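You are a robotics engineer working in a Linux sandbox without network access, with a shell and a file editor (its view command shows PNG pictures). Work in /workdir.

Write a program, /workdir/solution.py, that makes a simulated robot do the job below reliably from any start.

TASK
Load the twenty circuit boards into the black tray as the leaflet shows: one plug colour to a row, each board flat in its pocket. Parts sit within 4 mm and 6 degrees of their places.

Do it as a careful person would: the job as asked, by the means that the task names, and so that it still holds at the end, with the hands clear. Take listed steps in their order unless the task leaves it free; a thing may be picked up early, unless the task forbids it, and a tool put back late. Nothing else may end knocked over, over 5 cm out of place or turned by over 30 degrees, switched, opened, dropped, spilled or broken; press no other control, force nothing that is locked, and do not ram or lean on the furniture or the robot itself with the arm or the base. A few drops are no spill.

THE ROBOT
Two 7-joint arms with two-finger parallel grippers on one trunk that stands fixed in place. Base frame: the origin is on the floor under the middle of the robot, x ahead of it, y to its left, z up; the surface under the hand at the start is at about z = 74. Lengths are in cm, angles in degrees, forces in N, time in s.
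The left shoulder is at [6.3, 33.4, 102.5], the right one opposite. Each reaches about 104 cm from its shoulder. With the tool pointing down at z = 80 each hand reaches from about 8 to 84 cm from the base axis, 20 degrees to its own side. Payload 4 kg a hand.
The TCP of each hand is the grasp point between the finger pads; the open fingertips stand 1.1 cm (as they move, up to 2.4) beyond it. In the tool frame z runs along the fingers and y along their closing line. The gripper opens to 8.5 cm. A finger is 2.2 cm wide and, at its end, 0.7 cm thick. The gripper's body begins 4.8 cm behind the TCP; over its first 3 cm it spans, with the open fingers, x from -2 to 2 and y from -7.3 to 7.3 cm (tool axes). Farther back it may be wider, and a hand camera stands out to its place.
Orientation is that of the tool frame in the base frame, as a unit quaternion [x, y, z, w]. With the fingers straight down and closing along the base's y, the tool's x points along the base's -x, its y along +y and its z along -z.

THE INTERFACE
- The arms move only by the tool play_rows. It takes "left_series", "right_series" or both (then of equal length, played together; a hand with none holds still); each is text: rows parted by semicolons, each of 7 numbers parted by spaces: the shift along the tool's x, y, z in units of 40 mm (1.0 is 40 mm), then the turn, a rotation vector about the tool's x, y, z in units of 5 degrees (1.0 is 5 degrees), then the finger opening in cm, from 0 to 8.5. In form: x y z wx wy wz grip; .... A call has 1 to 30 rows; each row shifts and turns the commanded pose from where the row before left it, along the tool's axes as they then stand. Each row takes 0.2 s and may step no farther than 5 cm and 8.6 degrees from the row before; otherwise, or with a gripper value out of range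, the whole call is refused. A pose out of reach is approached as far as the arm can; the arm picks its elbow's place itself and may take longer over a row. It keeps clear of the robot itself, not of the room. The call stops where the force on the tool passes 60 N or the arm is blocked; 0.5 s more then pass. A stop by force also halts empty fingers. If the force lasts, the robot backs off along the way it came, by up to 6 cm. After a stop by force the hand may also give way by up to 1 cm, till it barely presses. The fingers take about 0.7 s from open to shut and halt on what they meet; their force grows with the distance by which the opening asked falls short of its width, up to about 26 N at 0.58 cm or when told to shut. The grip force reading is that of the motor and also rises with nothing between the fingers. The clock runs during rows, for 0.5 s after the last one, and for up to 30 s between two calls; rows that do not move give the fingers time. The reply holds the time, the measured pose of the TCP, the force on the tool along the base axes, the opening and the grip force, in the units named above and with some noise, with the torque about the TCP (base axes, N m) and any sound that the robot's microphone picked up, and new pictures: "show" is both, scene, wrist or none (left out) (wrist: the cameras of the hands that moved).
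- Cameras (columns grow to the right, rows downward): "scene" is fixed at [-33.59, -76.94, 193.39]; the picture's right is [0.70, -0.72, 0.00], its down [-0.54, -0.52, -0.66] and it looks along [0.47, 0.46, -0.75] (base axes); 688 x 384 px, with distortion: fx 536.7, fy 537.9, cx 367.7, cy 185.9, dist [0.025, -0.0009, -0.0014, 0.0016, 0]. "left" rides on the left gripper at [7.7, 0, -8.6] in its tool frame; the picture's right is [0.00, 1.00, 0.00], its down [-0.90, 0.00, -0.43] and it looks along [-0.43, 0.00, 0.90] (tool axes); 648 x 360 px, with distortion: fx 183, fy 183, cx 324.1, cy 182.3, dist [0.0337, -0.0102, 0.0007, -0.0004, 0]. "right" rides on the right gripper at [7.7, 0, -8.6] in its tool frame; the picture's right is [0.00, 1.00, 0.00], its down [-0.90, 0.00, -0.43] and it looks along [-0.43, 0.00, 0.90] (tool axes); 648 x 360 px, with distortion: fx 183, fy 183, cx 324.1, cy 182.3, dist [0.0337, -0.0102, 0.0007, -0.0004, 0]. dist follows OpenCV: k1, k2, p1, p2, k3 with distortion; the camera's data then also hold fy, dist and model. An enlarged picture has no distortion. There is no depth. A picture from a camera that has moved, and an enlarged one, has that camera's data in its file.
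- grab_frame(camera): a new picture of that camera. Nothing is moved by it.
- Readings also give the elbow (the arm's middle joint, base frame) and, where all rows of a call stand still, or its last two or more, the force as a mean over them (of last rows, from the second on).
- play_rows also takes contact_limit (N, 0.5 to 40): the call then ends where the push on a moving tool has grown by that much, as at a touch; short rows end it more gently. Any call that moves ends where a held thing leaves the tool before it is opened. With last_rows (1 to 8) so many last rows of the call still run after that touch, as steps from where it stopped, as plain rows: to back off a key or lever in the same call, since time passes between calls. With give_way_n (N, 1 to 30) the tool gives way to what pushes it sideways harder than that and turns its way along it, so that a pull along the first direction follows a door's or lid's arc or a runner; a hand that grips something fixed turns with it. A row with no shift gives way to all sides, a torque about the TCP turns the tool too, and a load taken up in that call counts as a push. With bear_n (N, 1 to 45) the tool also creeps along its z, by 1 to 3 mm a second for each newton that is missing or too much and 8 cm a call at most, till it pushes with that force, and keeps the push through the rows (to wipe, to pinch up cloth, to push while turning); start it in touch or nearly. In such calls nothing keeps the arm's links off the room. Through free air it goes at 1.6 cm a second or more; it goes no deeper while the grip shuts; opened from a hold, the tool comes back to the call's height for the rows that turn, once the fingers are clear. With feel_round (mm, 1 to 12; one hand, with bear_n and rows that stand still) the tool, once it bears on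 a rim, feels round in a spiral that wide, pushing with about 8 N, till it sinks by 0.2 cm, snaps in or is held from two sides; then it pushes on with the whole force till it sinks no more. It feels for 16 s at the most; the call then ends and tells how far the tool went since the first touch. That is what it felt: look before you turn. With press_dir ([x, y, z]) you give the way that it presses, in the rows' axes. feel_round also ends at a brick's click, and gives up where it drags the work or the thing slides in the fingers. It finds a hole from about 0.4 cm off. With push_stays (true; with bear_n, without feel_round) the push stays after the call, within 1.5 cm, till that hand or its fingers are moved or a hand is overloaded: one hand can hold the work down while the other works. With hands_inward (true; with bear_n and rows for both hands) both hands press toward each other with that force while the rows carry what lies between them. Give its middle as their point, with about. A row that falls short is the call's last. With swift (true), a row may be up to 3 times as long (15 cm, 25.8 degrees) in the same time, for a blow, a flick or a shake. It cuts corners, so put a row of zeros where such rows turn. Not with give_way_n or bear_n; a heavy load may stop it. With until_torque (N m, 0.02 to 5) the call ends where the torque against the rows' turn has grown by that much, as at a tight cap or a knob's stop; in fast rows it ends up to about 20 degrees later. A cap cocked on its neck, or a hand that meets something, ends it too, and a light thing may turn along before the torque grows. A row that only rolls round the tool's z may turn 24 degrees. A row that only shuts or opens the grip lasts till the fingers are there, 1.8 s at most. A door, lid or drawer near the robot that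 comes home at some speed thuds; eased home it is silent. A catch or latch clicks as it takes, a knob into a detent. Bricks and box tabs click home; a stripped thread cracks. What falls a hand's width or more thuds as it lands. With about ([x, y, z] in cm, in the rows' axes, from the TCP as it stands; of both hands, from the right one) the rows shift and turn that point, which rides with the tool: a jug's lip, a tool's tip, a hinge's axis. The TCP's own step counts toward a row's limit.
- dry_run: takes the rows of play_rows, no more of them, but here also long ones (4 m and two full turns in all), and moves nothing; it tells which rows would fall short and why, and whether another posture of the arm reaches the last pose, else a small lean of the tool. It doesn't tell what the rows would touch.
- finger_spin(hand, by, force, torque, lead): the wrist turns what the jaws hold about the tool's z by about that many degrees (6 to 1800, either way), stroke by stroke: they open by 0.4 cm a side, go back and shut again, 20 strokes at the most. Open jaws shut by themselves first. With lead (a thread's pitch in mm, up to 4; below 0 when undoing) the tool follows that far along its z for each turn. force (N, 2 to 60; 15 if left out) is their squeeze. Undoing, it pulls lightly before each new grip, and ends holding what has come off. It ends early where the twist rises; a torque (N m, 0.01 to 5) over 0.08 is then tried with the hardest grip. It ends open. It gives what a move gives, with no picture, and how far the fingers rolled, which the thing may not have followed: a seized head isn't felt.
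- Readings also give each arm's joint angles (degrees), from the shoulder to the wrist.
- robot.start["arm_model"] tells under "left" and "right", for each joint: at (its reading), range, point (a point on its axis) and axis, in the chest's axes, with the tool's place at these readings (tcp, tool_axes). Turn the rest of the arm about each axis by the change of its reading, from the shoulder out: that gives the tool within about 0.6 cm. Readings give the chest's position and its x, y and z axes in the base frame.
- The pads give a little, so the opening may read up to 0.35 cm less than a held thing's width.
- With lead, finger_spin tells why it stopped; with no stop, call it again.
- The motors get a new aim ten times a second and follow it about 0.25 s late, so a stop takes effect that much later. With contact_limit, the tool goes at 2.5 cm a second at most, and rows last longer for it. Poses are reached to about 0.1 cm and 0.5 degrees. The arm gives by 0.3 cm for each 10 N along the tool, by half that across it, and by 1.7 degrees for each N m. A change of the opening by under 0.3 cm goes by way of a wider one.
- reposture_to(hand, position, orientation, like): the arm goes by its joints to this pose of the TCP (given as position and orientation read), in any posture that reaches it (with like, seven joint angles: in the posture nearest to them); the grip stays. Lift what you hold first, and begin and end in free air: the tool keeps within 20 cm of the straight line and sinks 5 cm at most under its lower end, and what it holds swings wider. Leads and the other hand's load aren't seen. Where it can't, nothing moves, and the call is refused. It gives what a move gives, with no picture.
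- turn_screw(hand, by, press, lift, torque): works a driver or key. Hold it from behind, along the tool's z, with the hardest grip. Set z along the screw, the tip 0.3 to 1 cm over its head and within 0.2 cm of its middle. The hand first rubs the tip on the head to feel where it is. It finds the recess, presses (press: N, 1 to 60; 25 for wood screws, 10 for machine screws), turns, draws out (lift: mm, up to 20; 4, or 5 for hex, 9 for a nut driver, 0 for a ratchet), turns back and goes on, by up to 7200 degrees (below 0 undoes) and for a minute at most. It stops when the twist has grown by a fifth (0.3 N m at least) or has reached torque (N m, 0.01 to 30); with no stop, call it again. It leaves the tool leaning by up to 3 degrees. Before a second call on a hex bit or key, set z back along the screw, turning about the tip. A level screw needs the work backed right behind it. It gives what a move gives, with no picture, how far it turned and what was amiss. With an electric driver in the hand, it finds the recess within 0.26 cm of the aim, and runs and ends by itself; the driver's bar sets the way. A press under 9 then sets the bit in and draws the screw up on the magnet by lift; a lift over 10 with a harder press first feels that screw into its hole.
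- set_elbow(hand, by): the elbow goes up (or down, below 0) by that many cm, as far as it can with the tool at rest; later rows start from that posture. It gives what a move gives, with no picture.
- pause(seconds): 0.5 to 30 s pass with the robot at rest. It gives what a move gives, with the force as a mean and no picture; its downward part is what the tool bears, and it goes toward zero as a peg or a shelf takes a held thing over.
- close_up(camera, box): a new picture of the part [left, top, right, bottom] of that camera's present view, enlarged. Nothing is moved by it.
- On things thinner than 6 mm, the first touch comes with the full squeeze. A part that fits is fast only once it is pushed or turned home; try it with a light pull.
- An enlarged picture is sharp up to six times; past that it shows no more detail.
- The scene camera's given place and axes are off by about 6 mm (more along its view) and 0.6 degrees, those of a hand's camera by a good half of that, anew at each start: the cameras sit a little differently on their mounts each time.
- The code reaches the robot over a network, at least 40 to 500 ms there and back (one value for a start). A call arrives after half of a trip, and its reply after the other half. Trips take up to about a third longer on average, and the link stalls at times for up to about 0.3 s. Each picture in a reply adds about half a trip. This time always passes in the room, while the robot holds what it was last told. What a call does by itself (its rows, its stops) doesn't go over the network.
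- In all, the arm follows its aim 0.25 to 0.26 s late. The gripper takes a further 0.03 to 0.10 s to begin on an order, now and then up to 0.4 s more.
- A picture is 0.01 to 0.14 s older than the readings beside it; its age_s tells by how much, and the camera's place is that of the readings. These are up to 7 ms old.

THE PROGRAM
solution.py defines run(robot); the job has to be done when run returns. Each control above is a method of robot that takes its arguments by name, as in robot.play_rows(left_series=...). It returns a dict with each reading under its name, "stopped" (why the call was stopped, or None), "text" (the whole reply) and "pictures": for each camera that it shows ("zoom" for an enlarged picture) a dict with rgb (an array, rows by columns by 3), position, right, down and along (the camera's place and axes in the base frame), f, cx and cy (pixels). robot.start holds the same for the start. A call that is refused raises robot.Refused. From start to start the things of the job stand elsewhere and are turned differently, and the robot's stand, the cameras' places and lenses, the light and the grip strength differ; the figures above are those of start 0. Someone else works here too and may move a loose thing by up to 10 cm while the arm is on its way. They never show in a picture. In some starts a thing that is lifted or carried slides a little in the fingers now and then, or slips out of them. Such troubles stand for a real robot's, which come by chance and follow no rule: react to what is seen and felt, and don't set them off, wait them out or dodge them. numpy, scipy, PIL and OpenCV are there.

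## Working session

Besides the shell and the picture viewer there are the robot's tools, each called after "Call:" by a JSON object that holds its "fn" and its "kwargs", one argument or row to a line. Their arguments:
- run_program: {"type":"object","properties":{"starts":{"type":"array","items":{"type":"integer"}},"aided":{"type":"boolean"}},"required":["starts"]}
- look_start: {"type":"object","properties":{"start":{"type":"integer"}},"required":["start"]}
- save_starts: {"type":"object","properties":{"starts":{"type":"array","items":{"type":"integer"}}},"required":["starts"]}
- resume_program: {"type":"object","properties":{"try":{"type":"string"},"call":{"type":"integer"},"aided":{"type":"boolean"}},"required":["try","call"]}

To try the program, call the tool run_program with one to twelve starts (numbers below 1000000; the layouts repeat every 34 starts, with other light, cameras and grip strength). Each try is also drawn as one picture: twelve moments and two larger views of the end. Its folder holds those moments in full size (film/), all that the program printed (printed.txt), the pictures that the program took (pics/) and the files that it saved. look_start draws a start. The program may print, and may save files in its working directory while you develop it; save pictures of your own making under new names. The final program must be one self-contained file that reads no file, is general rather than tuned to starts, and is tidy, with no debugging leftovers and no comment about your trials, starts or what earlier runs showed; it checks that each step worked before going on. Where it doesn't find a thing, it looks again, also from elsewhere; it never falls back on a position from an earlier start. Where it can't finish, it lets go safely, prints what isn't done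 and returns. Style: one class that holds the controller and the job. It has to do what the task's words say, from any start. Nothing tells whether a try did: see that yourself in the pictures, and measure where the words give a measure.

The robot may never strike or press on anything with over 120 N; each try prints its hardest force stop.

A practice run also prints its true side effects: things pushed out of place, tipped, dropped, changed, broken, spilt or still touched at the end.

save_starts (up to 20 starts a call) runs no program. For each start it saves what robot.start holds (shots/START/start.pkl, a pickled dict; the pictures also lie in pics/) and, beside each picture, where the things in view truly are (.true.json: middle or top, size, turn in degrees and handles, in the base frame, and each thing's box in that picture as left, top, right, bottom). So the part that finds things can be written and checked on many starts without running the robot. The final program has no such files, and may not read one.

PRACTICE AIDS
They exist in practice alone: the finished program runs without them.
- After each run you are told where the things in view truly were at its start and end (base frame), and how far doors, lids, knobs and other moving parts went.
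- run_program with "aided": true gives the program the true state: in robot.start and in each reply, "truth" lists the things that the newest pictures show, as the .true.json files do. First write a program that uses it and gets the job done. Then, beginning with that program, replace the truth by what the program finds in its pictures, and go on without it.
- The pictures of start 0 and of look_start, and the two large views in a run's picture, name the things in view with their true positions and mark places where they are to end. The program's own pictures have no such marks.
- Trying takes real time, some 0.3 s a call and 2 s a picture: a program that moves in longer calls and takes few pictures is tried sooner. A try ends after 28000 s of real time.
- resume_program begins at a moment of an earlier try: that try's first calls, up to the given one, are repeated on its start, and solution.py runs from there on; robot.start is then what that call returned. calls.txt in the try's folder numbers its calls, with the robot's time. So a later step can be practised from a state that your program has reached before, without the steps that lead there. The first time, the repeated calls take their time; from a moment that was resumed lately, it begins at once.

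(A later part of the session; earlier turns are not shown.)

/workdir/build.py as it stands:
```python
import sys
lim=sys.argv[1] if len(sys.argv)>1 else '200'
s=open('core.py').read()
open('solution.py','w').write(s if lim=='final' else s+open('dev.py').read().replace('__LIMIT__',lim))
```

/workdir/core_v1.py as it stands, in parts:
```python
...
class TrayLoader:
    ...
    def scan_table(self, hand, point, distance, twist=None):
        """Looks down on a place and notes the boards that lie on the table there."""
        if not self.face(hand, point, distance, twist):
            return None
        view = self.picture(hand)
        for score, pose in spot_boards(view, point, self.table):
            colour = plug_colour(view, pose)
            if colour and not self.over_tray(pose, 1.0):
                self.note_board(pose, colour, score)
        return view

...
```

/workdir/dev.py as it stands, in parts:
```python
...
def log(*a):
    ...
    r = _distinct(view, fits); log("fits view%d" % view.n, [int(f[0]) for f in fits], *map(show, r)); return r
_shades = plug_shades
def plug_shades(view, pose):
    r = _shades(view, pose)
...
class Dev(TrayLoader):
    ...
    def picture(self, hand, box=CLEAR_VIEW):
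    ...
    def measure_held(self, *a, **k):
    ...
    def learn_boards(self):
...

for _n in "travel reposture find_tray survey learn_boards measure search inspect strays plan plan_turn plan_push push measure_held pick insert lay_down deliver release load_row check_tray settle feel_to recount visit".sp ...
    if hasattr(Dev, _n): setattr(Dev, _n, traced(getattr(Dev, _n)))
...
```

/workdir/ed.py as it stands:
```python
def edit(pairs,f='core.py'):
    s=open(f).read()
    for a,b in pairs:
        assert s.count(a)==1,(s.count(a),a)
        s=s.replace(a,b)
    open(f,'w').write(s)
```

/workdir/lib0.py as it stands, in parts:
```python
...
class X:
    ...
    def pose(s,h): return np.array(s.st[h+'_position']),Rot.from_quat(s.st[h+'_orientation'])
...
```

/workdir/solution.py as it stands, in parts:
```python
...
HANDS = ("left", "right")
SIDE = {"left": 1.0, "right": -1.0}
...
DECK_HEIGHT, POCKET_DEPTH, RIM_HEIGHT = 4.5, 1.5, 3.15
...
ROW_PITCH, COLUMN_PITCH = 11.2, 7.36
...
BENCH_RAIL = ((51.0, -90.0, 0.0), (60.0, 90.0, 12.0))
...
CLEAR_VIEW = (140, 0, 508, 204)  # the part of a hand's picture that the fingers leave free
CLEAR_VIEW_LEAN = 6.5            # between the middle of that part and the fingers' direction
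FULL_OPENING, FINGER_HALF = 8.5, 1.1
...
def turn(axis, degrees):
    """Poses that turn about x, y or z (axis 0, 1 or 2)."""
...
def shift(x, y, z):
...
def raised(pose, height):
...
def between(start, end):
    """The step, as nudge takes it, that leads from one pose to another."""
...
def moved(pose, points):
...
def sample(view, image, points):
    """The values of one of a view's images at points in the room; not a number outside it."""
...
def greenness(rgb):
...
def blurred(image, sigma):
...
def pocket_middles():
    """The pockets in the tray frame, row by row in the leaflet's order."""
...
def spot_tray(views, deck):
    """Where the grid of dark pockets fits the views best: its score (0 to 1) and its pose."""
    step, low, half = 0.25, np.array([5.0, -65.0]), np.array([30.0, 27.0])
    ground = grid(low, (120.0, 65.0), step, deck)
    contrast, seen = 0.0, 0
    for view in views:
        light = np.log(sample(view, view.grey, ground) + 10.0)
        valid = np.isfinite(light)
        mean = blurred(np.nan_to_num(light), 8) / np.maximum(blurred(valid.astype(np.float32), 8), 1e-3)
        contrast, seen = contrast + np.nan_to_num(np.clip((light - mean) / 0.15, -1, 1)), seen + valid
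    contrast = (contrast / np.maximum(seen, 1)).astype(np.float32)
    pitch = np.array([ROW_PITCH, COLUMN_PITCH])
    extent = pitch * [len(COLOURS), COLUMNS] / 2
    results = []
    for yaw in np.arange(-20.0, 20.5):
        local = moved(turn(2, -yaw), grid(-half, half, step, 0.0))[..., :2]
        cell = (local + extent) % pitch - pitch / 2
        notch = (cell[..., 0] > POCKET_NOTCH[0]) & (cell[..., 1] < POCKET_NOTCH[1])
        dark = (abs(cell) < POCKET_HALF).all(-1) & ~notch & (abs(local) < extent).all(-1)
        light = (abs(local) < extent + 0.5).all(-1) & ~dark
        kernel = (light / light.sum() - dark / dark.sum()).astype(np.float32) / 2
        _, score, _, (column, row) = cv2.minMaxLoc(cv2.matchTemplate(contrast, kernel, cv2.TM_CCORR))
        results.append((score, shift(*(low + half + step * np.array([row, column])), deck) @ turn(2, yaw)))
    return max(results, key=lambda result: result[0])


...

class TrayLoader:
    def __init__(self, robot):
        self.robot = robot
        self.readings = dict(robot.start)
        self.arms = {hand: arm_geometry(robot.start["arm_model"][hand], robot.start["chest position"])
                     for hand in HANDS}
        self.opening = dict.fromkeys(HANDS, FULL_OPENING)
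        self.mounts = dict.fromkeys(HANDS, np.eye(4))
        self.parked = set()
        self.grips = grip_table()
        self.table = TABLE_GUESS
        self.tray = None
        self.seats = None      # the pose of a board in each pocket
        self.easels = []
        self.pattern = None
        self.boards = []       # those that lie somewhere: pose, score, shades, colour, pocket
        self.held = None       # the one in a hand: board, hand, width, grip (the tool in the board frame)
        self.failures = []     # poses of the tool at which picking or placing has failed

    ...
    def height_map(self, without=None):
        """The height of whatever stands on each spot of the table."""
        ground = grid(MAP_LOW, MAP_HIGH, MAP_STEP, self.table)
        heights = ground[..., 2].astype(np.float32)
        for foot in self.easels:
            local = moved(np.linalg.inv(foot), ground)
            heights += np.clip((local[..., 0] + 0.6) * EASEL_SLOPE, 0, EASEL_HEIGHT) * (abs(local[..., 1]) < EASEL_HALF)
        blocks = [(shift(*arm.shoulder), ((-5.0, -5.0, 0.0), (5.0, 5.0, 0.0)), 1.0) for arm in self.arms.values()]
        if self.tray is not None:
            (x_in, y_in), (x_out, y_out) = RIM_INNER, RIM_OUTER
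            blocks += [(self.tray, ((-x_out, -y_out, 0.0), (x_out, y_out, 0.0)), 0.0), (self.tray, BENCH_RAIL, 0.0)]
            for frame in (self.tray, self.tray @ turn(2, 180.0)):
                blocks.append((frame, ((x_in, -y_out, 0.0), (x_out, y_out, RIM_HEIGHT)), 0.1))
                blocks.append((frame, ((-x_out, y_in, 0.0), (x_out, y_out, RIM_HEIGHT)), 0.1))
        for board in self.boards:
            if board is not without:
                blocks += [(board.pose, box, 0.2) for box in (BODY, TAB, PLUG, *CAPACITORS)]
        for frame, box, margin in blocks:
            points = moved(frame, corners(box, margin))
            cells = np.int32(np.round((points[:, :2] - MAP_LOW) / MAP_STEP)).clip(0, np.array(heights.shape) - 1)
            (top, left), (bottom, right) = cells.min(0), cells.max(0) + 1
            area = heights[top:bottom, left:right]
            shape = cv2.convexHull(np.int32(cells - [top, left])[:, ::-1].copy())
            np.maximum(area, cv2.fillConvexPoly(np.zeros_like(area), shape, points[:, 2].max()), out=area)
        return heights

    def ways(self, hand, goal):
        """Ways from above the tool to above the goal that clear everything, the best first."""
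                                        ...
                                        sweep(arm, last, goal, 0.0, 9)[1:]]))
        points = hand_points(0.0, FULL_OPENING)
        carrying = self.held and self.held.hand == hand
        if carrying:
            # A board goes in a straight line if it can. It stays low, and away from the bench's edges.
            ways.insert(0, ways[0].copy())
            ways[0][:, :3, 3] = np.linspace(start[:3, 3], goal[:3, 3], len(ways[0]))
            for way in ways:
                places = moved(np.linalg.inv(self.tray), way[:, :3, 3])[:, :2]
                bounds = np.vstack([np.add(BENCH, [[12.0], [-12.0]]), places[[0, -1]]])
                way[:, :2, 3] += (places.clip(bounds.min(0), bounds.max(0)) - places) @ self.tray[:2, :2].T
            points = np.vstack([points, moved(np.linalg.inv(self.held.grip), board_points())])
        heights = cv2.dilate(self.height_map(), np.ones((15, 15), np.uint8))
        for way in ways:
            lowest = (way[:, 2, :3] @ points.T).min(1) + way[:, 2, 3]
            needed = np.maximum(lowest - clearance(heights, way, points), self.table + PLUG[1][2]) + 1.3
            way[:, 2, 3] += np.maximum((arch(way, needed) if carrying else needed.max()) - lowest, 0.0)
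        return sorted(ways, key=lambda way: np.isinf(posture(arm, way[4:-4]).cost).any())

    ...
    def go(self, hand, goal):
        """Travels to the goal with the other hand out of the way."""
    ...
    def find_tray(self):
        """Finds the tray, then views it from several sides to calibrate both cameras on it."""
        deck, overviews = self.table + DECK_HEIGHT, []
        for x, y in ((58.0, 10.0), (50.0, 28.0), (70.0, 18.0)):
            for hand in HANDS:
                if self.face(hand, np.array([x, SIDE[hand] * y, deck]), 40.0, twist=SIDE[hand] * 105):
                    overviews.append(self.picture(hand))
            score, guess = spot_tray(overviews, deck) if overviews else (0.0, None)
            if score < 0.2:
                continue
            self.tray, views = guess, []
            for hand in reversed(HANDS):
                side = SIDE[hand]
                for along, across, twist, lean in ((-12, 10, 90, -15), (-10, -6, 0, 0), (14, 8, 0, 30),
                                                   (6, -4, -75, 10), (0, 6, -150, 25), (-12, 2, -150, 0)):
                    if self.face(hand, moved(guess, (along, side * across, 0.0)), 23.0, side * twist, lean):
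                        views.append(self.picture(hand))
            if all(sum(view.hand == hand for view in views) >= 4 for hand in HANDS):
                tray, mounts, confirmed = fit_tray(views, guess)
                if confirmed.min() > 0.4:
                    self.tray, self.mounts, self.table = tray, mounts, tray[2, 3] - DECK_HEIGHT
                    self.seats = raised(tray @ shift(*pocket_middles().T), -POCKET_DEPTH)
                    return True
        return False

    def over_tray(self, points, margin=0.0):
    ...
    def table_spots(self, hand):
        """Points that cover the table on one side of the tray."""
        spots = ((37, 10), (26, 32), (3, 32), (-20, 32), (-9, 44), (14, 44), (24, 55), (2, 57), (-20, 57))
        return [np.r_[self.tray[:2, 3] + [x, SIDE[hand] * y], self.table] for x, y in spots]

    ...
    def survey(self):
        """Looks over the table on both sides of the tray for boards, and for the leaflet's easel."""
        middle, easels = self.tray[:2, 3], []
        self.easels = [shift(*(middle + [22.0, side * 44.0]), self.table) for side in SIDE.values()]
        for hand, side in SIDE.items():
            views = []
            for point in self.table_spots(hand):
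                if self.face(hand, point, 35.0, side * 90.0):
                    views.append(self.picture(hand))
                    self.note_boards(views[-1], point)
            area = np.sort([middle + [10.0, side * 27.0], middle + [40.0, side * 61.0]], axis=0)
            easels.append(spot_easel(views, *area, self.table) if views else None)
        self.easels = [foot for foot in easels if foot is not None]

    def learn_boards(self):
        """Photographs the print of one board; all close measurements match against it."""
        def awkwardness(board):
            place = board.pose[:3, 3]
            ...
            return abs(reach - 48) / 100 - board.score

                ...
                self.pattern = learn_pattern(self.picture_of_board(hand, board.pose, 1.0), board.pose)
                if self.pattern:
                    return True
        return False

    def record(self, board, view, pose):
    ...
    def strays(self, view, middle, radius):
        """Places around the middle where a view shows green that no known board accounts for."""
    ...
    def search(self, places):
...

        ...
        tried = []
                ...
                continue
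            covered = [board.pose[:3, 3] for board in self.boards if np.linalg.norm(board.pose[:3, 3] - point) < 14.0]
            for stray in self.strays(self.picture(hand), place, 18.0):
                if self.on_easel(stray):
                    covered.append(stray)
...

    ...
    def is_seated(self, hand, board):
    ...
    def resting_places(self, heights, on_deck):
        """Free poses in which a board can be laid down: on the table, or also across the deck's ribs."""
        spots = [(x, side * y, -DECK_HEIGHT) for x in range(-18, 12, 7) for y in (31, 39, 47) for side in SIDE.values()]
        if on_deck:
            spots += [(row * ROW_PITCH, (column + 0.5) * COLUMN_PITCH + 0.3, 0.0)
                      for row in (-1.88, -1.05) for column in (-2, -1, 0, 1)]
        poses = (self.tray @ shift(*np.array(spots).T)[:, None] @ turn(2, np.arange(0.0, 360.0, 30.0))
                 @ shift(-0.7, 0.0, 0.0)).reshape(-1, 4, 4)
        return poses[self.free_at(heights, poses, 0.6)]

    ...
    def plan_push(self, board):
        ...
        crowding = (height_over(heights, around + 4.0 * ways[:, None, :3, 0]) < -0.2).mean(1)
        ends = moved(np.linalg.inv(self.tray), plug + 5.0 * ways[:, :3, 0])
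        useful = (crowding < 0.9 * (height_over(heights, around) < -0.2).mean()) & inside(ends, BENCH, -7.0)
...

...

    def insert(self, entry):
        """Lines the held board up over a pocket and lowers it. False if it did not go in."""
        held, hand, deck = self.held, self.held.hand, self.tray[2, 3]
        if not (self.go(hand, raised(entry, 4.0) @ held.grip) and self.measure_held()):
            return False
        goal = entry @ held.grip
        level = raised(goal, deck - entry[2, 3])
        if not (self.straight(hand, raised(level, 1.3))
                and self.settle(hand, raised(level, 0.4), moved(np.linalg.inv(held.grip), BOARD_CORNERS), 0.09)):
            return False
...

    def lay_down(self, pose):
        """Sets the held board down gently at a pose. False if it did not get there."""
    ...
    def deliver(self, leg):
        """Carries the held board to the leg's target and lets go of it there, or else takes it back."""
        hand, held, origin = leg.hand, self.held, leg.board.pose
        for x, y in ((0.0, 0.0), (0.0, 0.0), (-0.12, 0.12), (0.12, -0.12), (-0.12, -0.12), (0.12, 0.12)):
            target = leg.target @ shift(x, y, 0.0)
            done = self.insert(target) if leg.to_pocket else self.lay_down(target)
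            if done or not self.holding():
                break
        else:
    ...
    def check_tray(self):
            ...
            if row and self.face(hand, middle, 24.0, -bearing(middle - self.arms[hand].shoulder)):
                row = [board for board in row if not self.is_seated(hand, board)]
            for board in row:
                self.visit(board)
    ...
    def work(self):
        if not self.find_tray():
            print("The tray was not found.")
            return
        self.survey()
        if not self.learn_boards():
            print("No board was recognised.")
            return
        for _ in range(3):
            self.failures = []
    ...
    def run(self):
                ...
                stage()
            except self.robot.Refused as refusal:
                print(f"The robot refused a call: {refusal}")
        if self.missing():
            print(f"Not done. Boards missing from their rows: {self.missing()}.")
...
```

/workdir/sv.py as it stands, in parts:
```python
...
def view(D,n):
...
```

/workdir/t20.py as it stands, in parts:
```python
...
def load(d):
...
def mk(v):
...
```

```bash
cd /workdir && sed -n '755,790p' runs/016_start24/log.txt | sed -E 's/ q \[[^]]*\]//; s/ +/ /g' | cut -c1-260; grep -n "given" core.py dev.py
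```

```text
 #370 t627.8 play_rows left rows6 [56.25 64.85 77.5 ] F [ 0.1 -0.5 -0.3] o 4.9 g 0.1 
 =feel_to True 
 #371 t629.3 play_rows left rows2 [56.25 64.85 77.53] F [ 0.3 -0.4 -0.1] o 3.44 g 28.3 
 #372 t631.1 play_rows left rows5 [56.32 64.95 80.49] F [-0.7 0.5 -0.2] o 3.44 g 27.5 
 measure_held
 fits view89 [46] P(59.85 65.22 77.03 y171.3 t0.2)
 =measure_held True P(59.85 65.22 77.03 y171.3 t0.2) dgrip [ 0.04 0.11 0.01 -0.12 0.11 0.22]
 =pick True 
 deliver leg<c0.1 <blue P(59.83 65.23 74.06 y171.1 t0.0) pk=None> left g11(side0 lean0 var0) -> P(49.51 12.40 77.56 y-0.1 t0.0) pk=True>
 insert P(49.51 12.40 77.56 y-0.1 t0.0)
 travel left T(52.95 13.19 85.03 y-0.3 t0.4)
 #375 t637.2 play_rows left rows26 [53.28 19.78 86.46] F [ 0.1 -1.4 -0.2] o 2.33 g 0.1 STOP stopped in row 23 (left hand): the held thing left the tool; the commanded pose is now the measured one EXTRA stopped in row 23 (left hand)=the held thing left the tool
 =travel False 
 =insert False 
 #376 t638.8 play_rows left rows4 [53.32 20.05 90.38] F [0.6 0.6 0.1] o 2.33 g 0.1 
 #377 t640.5 play_rows left rows2 [53.33 20.02 90.33] F [ 0.7 -0.5 0.1] o 8.51 g 0.1 
 search arr(5, 3)
 travel left T(56.37 20.68 96.64 y26.0 t6.5)
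 #379 t642.9 play_rows left rows6 [56.22 20.66 96.72] F [ 0.5 -0.2 0.1] o 8.51 g 0.0 
 =travel True 
 strays view90 [50.37 17.75 83.01] 18.00
 =strays [[59.41 24.47 79.93]] 
 inspect [59.41 24.47 79.93]
 travel left T(64.81 28.39 91.52 y35.9 t6.5)
 #382 t645.8 play_rows left rows7 [65. 28.46 91.6 ] F [ 0.6 0.2 -0.1] o 8.51 g 0.0 
 =travel True 
 strays view91 [59.41 24.47 79.93] 8.00
 =strays [[60.03 24.72 82.74]] 
 fits view92 [41, 23, 25, 13, 16, 14, 0, 0, 25, 12, 41, 27, 14, 16, 13, 41, 18] P(72.01 19.38 77.13 y0.0 t0.3) P(60.76 12.11 77.12 y0.2 t0.2) T(60.62 21.52 81.22 y101.8 t21.9) P(60.76 19.39 77.15 y0.8 t1.7)
 =inspect True 
 =search True 
 =deliver None 
 plan <blue T(60.62 21.52 81.22 y101.8 t21.9) pk=None>
 plan_turn <blue T(60.62 21.52 81.22 y101.8 t21.9) pk=None> arr(751, 1101) dict
 =plan_turn leg<c5.9 <blue T(60.62 21.52 81.22 y101.8 t21.9) pk=None> left g1703(side2 lean-50 var18) -> P(65.37 35.61 77.14 y-60.1 t42.0) pk=False> 
 =plan leg<c5.9 <blue T(60.62 21.52 81.22 y101.8 t21.9) pk=None> left g1703(side2 lean-50 var18) -> P(65.37 35.61 77.14 y-60.1 t42.0) pk=False> 
core.py:912:        given = shift(*shot["position"])
core.py:913:        given[:3, :3] = Rotation.from_matrix(np.c_[shot["right"], shot["down"], shot["along"]]).as_matrix()
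core.py:915:        return SimpleNamespace(hand=hand, rgb=rgb, grey=rgb.mean(2), given=given, camera=given @ self.mounts[hand],
core.py:935:        """Brings a camera to look down on a point, as nearly as it can with the given twist, lean
dev.py:96:        self.views.append(dict(hand=hand, jpg=cv2.imencode(".jpg", np.uint8(v.rgb[..., ::-1]), [1, 95])[1], given=v.given, camera=v.camera, focal=v.focal, centre=v.centre, tool=self.tool(hand), call=self.robot.n))
```

```bash
cd /workdir && python3 odd.py runs/016_start{19,20,21,23,25,26} | cut -c1-150
```

```text
== runs/016_start19 boards 20 maxF 1.8
49 =reposture True
813 #394 t586.1 set_elbow right rows1 [57.64 -8.82 85.03] F [ 1. -0.4 -0.8] o 3.5 g 38.1
844 #407 t609.2 set_elbow right rows1 [ 64.86 -24.72 81.63] F [ 0.5 -0.7 0.3] o 8.53 g 0.0
971 #460 t703.3 set_elbow right rows1 [46.95 -8.8 85.17] F [-0.4 0.3 -0.4] o 3.46 g 38.9
== runs/016_start20 boards 20 maxF 2.1
27 =reposture True
56 =reposture True
347 =measure_held False
355 visit <white P(53.46 -56.13 74.04 y79.7 t0.0) pk=None>
364 =pick False
370 #214 t313.7 set_elbow right rows1 [ 53.08 -52.99 81.7 ] F [ 0. 0.2 -0.1] o 8.48 g 0.0
635 =pick False
645 =pick False
1035 #485 t706.1 play_rows right rows26 [ 36.41 -42.81 82.31] F [0.9 0. 1.1] o 2.31 g 0.1 STOP stopped in row 19 (right hand): the held thing left the
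1036 =travel False
1037 =insert False
1040 search arr(3, 3)
1046 inspect [ 36.67 -52.25 75.28]
== runs/016_start21 boards 20 maxF 4.2
347 visit <white P(60.74 -47.53 74.00 y60.1 t0.0) pk=None>
434 #233 t347.8 play_rows right rows15 [ 84.11 -16.9 86.81] F [-1.2 4.2 -0.3] o 2.26 g 0.0 STOP stopped in row 10 (right hand): the held thing left th
435 =travel False
436 =insert False
439 search arr(3, 3)
445 inspect [ 85.99 -33.19 75. ]
456 plan_turn <white P(85.11 -32.43 76.02 y1.3 t26.0) pk=None> arr(751, 1101) dict
457 =plan_turn leg<c5.9 <white P(85.11 -32.43 76.02 y1.3 t26.0) pk=None> right g1883(side1 lean45 var20) -> P(74.95 -46.76 75.95 y-60.0 t25.0) pk=Fals
494 visit <white P(74.72 -46.77 74.00 y-59.0 t0.0) pk=None>
900 #427 t649.0 play_rows left rows17 [66.06 30.29 86.42] F [ 0.1 -1.2 0.3] o 2.28 g 0.1 STOP stopped in row 2 (left hand): the held thing left the to
901 =travel False
902 =insert False
905 search arr(4, 3)
911 inspect [70.21 26.14 75.26]
1106 #516 t786.1 play_rows right rows24 [ 67.91 -22.98 86.5 ] F [ 0.3 0.1 -0.4] o 2.32 g 0.1 STOP stopped in row 17 (right hand): the held thing left 
1107 =travel False
1108 =insert False
1111 search [[ 70.13 -25.55 82.91] [ 67.33 -33.65 74. ]]
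1117 inspect [ 68.96 -31.59 75.31]
1361 #622 t942.8 play_rows left rows30 [62.9 31.06 86.34] F [ 0.2 -1.6 1. ] o 2.31 g 0.1 STOP stopped in row 10 (left hand): the held thing left the t
1362 =travel False
1363 =insert False
1366 search [[66.31 30.28 82.77] [69.27 42.83 74.04]]
1372 inspect [69.79 38.87 75.38]
== runs/016_start23 boards 20 maxF 2.1
27 =reposture True
56 =reposture True
205 visit <white P(57.73 34.57 74.12 y-60.4 t0.1) pk=None>
829 visit <blue P(77.53 47.95 74.12 y17.8 t0.0) pk=None>
838 =pick False
== runs/016_start25 boards 20 maxF 1.6
26 =reposture True
55 =reposture True
224 =pick False
986 #465 t785.0 play_rows right rows28 [ 34.48 -44.34 81.42] F [-0.7 0.4 -0.3] o 2.26 g 0.0 STOP stopped in row 14 (right hand): the held thing left t
987 =travel False
988 =insert False
991 search [[ 33.76 -47.98 77.85] [ 28.75 -54.29 74.05]]
997 inspect [ 30.18 -51.95 75.41]
== runs/016_start26 boards 20 maxF 1.8
263 =pick False
525 visit <orange P(47.59 -30.62 74.11 y-150.0 t0.0) pk=None>
878 #422 t723.4 set_elbow right rows1 [ 62.41 -13.66 85.09] F [-0.1 0. 0. ] o 3.46 g 29.6
1015 #479 t826.1 set_elbow right rows1 [ 44.35 -61.64 81.68] F [-0.6 -0.2 0. ] o 8.52 g 0.0
1038 #490 t850.8 set_elbow right rows1 [ 51.6 -13.78 85.16] F [0.6 0.3 0.1] o 3.52 g 29.4
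1093 #514 t893.7 set_elbow left rows1 [51.42 15.84 85.44] F [-0.5 0.1 -1.1] o 3.46 g 29.9
1264 visit <black P(54.77 39.02 74.10 y-179.9 t0.0) pk=None>
```

```bash
cd /workdir && cat > e4.py <<'EOF'
from ed import edit
edit([
('''    """Where the grid of dark pockets fits the views best: its score (0 to 1) and its pose."""
''','''    """Where the grid of pockets, dark or filled with green, fits the views best: its score (0 to 1) and its pose."""
'''),
('''        valid = np.isfinite(light)
        mean = blurred(np.nan_to_num(light), 8) / np.maximum(blurred(valid.astype(np.float32), 8), 1e-3)
        contrast, seen = contrast + np.nan_to_num(np.clip((light - mean) / 0.15, -1, 1)), seen + valid
''','''        green = blurred(np.float32(sample(view, greenness(blurred(view.rgb, 1.5)), ground) > 0.08), 2) > 0.25
        bare = np.float32(np.isfinite(light) & ~green)
        mean = blurred(np.nan_to_num(light) * bare, 8) / np.maximum(blurred(bare, 8), 1e-3)
        contrast = contrast + np.where(green, -1, np.nan_to_num(np.clip((light - mean) / 0.15, -1, 1)))
        seen = seen + np.isfinite(light)
'''),
('''        given = shift(*shot["position"])
        given[:3, :3] = Rotation.from_matrix(np.c_[shot["right"], shot["down"], shot["along"]]).as_matrix()
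''','''        camera = shift(*shot["position"])
        camera[:3, :3] = Rotation.from_matrix(np.c_[shot["right"], shot["down"], shot["along"]]).as_matrix()
'''),
('''grey=rgb.mean(2), given=given, camera=given @ self.mounts[hand],''','''grey=rgb.mean(2), camera=camera @ self.mounts[hand],'''),
('''        self.tray = None
''','''        self.bench = None      # the pose in which the tray stood at first
        self.tray = None
'''),
('''        """Finds the tray, then views it from several sides to calibrate both cameras on it."""
''','''        """Finds the tray and measures it from several sides. While it is empty, that calibrates both cameras."""
'''),
('''            self.tray, views = guess, []
''','''            self.move_tray(guess)
            views = []
'''),
('''                tray, mounts, confirmed = fit_tray(views, guess)
                if confirmed.min() > 0.4:
                    self.tray, self.mounts, self.table = tray, mounts, tray[2, 3] - DECK_HEIGHT
                    self.seats = raised(tray @ shift(*pocket_middles().T), -POCKET_DEPTH)
                    return True
        return False
''','''                tray, errors, confirmed = fit_tray(views, guess, calibrate=not self.boards)
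                if confirmed.min() > 0.3:
                    self.mounts = {hand: self.mounts[hand] @ errors[hand] for hand in HANDS}
                    self.move_tray(tray)
                    return
        raise NotFound("The tray was not found.")

    def move_tray(self, tray):
        """Takes a new pose for the tray, and for the boards in it."""
        for board in self.boards:
            if self.over_tray(board.pose[:3, 3]):
                board.pose = tray @ np.linalg.inv(self.tray) @ board.pose
        self.tray, self.table = tray, tray[2, 3] - DECK_HEIGHT
        self.seats = raised(tray @ shift(*pocket_middles().T), -POCKET_DEPTH)
        if not self.boards:
            self.bench = tray

    def track_tray(self, view):
        """Follows the tray if it has slid a little. False if the view does not show it near its place."""
        tray, _, confirmed = fit_tray([view], self.tray, calibrate=False)
        if confirmed.sum() < 1.0:
            return False
        seen = np.average(pocket_middles(), 0, confirmed)
        if np.linalg.norm(moved(tray, seen) - moved(self.tray, seen)) > 0.1:
            self.move_tray(tray)
        return True
'''),
('''class TrayLoader:
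''','''class NotFound(Exception):
    """Something without which the job cannot go on was not seen from anywhere."""


class TrayLoader:
'''),
('''0.0), (self.tray, BENCH_RAIL, 0.0)]''','''0.0), (self.bench, BENCH_RAIL, 0.0)]'''),
('''                places = moved(np.linalg.inv(self.tray), way[:, :3, 3])[:, :2]''','''                places = moved(np.linalg.inv(self.bench), way[:, :3, 3])[:, :2]'''),
('''- places) @ self.tray[:2, :2].T''','''- places) @ self.bench[:2, :2].T'''),
('''        return [np.r_[self.tray[:2, 3] + [x, SIDE[hand] * y], self.table] for x, y in spots]''','''        return [np.r_[self.bench[:2, 3] + [x, SIDE[hand] * y], self.table] for x, y in spots]'''),
('''        middle, easels = self.tray[:2, 3], []''','''        middle, easels = self.bench[:2, 3], []'''),
('''        ends = moved(np.linalg.inv(self.tray), plug + 5.0 * ways[:, :3, 0])''','''        ends = moved(np.linalg.inv(self.bench), plug + 5.0 * ways[:, :3, 0])'''),
('''        spots = [(x, side * y, -DECK_HEIGHT) for x in range(-18, 12, 7) for y in (31, 39, 47) for side in SIDE.values()]
        if on_deck:
            spots += [(row * ROW_PITCH, (column + 0.5) * COLUMN_PITCH + 0.3, 0.0)
                      for row in (-1.88, -1.05) for column in (-2, -1, 0, 1)]
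        poses = (self.tray @ shift(*np.array(spots).T)[:, None] @ turn(2, np.arange(0.0, 360.0, 30.0))
                 @ shift(-0.7, 0.0, 0.0)).reshape(-1, 4, 4)
''','''        spots = [self.bench @ shift(x, side * y, -DECK_HEIGHT)
                 for x in range(-18, 12, 7) for y in (31, 39, 47) for side in SIDE.values()]
        if on_deck:
            spots += [self.tray @ shift(row * ROW_PITCH, (column + 0.5) * COLUMN_PITCH + 0.3, 0.0)
                      for row in (-1.88, -1.05) for column in (-2, -1, 0, 1)]
        poses = np.concatenate([spot @ turn(2, np.arange(0.0, 360.0, 30.0)) @ shift(-0.7, 0.0, 0.0) for spot in spots])
'''),
('''                if self.pattern:
                    return True
        return False
''','''                if self.pattern:
                    return
        raise NotFound("No board was recognised.")
'''),
('''            covered = [board.pose[:3, 3] for board in self.boards if np.linalg.norm(board.pose[:3, 3] - point) < 14.0]
            for stray in self.strays(self.picture(hand), place, 18.0):
''','''            view = self.picture(hand)
            if self.over_tray(point):
                self.track_tray(view)
            covered = [board.pose[:3, 3] for board in self.boards if np.linalg.norm(board.pose[:3, 3] - point) < 14.0]
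            for stray in self.strays(view, place, 18.0):
'''),
('''    def insert(self, entry):
        """Lines the held board up over a pocket and lowers it. False if it did not go in."""
        held, hand, deck = self.held, self.held.hand, self.tray[2, 3]
        if not (self.go(hand, raised(entry, 4.0) @ held.grip) and self.measure_held()):
            return False
        goal = entry @ held.grip
        level = raised(goal, deck - entry[2, 3])
''','''    def insert(self, entry):
        """Lines the held board up over a pose in the tray frame and lowers it. False if it did not go in."""
        held, hand, deck = self.held, self.held.hand, self.tray[2, 3]
        if not (self.go(hand, raised(self.tray @ entry, 4.0) @ held.grip) and self.measure_held()):
            return False
        self.track_tray(self.picture(hand, WIDE_VIEW))
        goal = self.tray @ entry @ held.grip
        level = raised(goal, -entry[2, 3])
'''),
('''        hand, held, origin = leg.hand, self.held, leg.board.pose
        for x, y in ((0.0, 0.0), (0.0, 0.0), (-0.12, 0.12), (0.12, -0.12), (-0.12, -0.12), (0.12, 0.12)):
            target = leg.target @ shift(x, y, 0.0)
            done = self.insert(target) if leg.to_pocket else self.lay_down(target)
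''','''        hand, origin, entry = leg.hand, leg.board.pose, np.linalg.inv(self.tray) @ leg.target
        for x, y in ((0.0, 0.0), (0.0, 0.0), (-0.12, 0.12), (0.12, -0.12), (-0.12, -0.12), (0.12, 0.12)):
            done = self.insert(entry @ shift(x, y, 0.0)) if leg.to_pocket else self.lay_down(leg.target)
'''),
('''                row = [board for board in row if not self.is_seated(hand, board)]
''','''                if not self.track_tray(self.picture(hand)):
                    self.find_tray()
                row = [board for board in row if not self.is_seated(hand, board)]
'''),
('''        if not self.find_tray():
            print("The tray was not found.")
            return
        self.survey()
        if not self.learn_boards():
            print("No board was recognised.")
            return
''','''        self.find_tray()
        self.survey()
        self.learn_boards()
'''),
('''            except self.robot.Refused as refusal:
                print(f"The robot refused a call: {refusal}")
''','''            except NotFound as trouble:
                print(trouble)
            except self.robot.Refused as refusal:
                print(f"The robot refused a call: {refusal}")
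'''),
('''CLEAR_VIEW_LEAN = 6.5 ''','''WIDE_VIEW = (60, 0, 588, 260)
CLEAR_VIEW_LEAN = 6.5 '''),
])
edit([('given=v.given, ',''),
('''_shades = plug_shades
''','''_fit_tray = fit_tray
def fit_tray(views, guess, calibrate):
    r = _fit_tray(views, guess, calibrate); c = r[2]
    seen = np.average(pocket_middles(), 0, c + 1e-9)
    log("TRAYFIT view%d n%d" % (views[0].n, len(views)), between(guess, r[0])[[0, 1, 5]], "local", (moved(r[0], seen) - moved(guess, seen))[:2], "sum %.2f min %.2f" % (c.sum(), c.min())); return r
_spot_tray = spot_tray
def spot_tray(views, deck):
    r = _spot_tray(views, deck); log("TRAYSPOT", *map(show, views), *map(show, r)); return r
_shades = plug_shades
'''),
('travel reposture find_tray','travel move_tray reposture find_tray'),
],f='dev.py')
EOF
python3 e4.py && cat > exp3.py <<'EOF'

class Dev(Dev):
    def load_row(self, colour):
        super().load_row(colour)
        if colour in ("orange", "black"):
            keep = self.tray
            try: self.find_tray()
            except NotFound: log("NOTFOUND")
            self.move_tray(keep)
EOF
python3 build.py 300 && cat exp3.py >> solution.py && python3 -c "import solution" && cat > t21.py <<'EOF'
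from t20 import *
import glob,core_v4
for d in sorted(glob.glob('runs/01[3-6]_*')):
    D,V=load(d[5:]);vs=[mk(v) for v in V[:2]]
    s,p=spot_tray(vs,78.5);s0,p0=core_v4.spot_tray(vs,78.5)
    print(d,'%.2f %.2f'%(s,s0),between(D['tray'],p)[[0,1,5]])
EOF
OMP_NUM_THREADS=1 python3 t21.py
```

```text
runs/013_start1 0.69 0.69 [-0.29  0.02 -0.1 ]
runs/013_start12 0.66 0.66 [-0.07 -0.23 -0.93]
runs/013_start16 0.58 0.58 [-0.15  0.21  0.1 ]
runs/013_start2 0.70 0.70 [0.14 0.   0.01]
runs/013_start22 0.59 0.59 [-0.06  0.49  0.03]
runs/013_start4 0.64 0.64 [-0.12 -0.01 -0.04]
runs/013_start7 0.53 0.53 [ 0.12  0.8  -1.13]
runs/013_start8 0.55 0.55 [-0.64 -0.28 -0.03]
runs/014_start10 0.64 0.64 [0.37 0.24 0.09]
runs/014_start11 0.65 0.65 [ 0.19  0.19 -0.1 ]
runs/014_start5 0.69 0.69 [-0.04  0.01 -0.02]
runs/014_start6 0.67 0.67 [ 0.16  0.22 -0.04]
runs/014_start9 0.61 0.61 [-0.35  0.05 -0.07]
runs/015_start13 0.66 0.66 [-0.04  0.23 -0.08]
runs/015_start14 0.66 0.66 [-0.09 -0.51  0.07]
runs/015_start15 0.72 0.72 [ 0.13  0.04 -0.06]
runs/015_start17 0.70 0.70 [ 0.17 -0.04 -0.02]
runs/015_start18 0.63 0.63 [ 0.15 -0.46 -0.08]
runs/016_start19 0.69 0.69 [-0.03 -0.03 -0.07]
runs/016_start20 0.71 0.71 [-0.32 -0.52  0.05]
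runs/016_start21 0.54 0.54 [-0.07 -0.01 -1.01]
runs/016_start23 0.63 0.63 [ 0.45 -0.02 -0.  ]
runs/016_start24 0.56 0.56 [ 0.15 -0.04 -0.94]
runs/016_start25 0.67 0.67 [ 0.19  0.3  -0.04]
runs/016_start26 0.71 0.71 [-0.06 -0.05  0.03]
```

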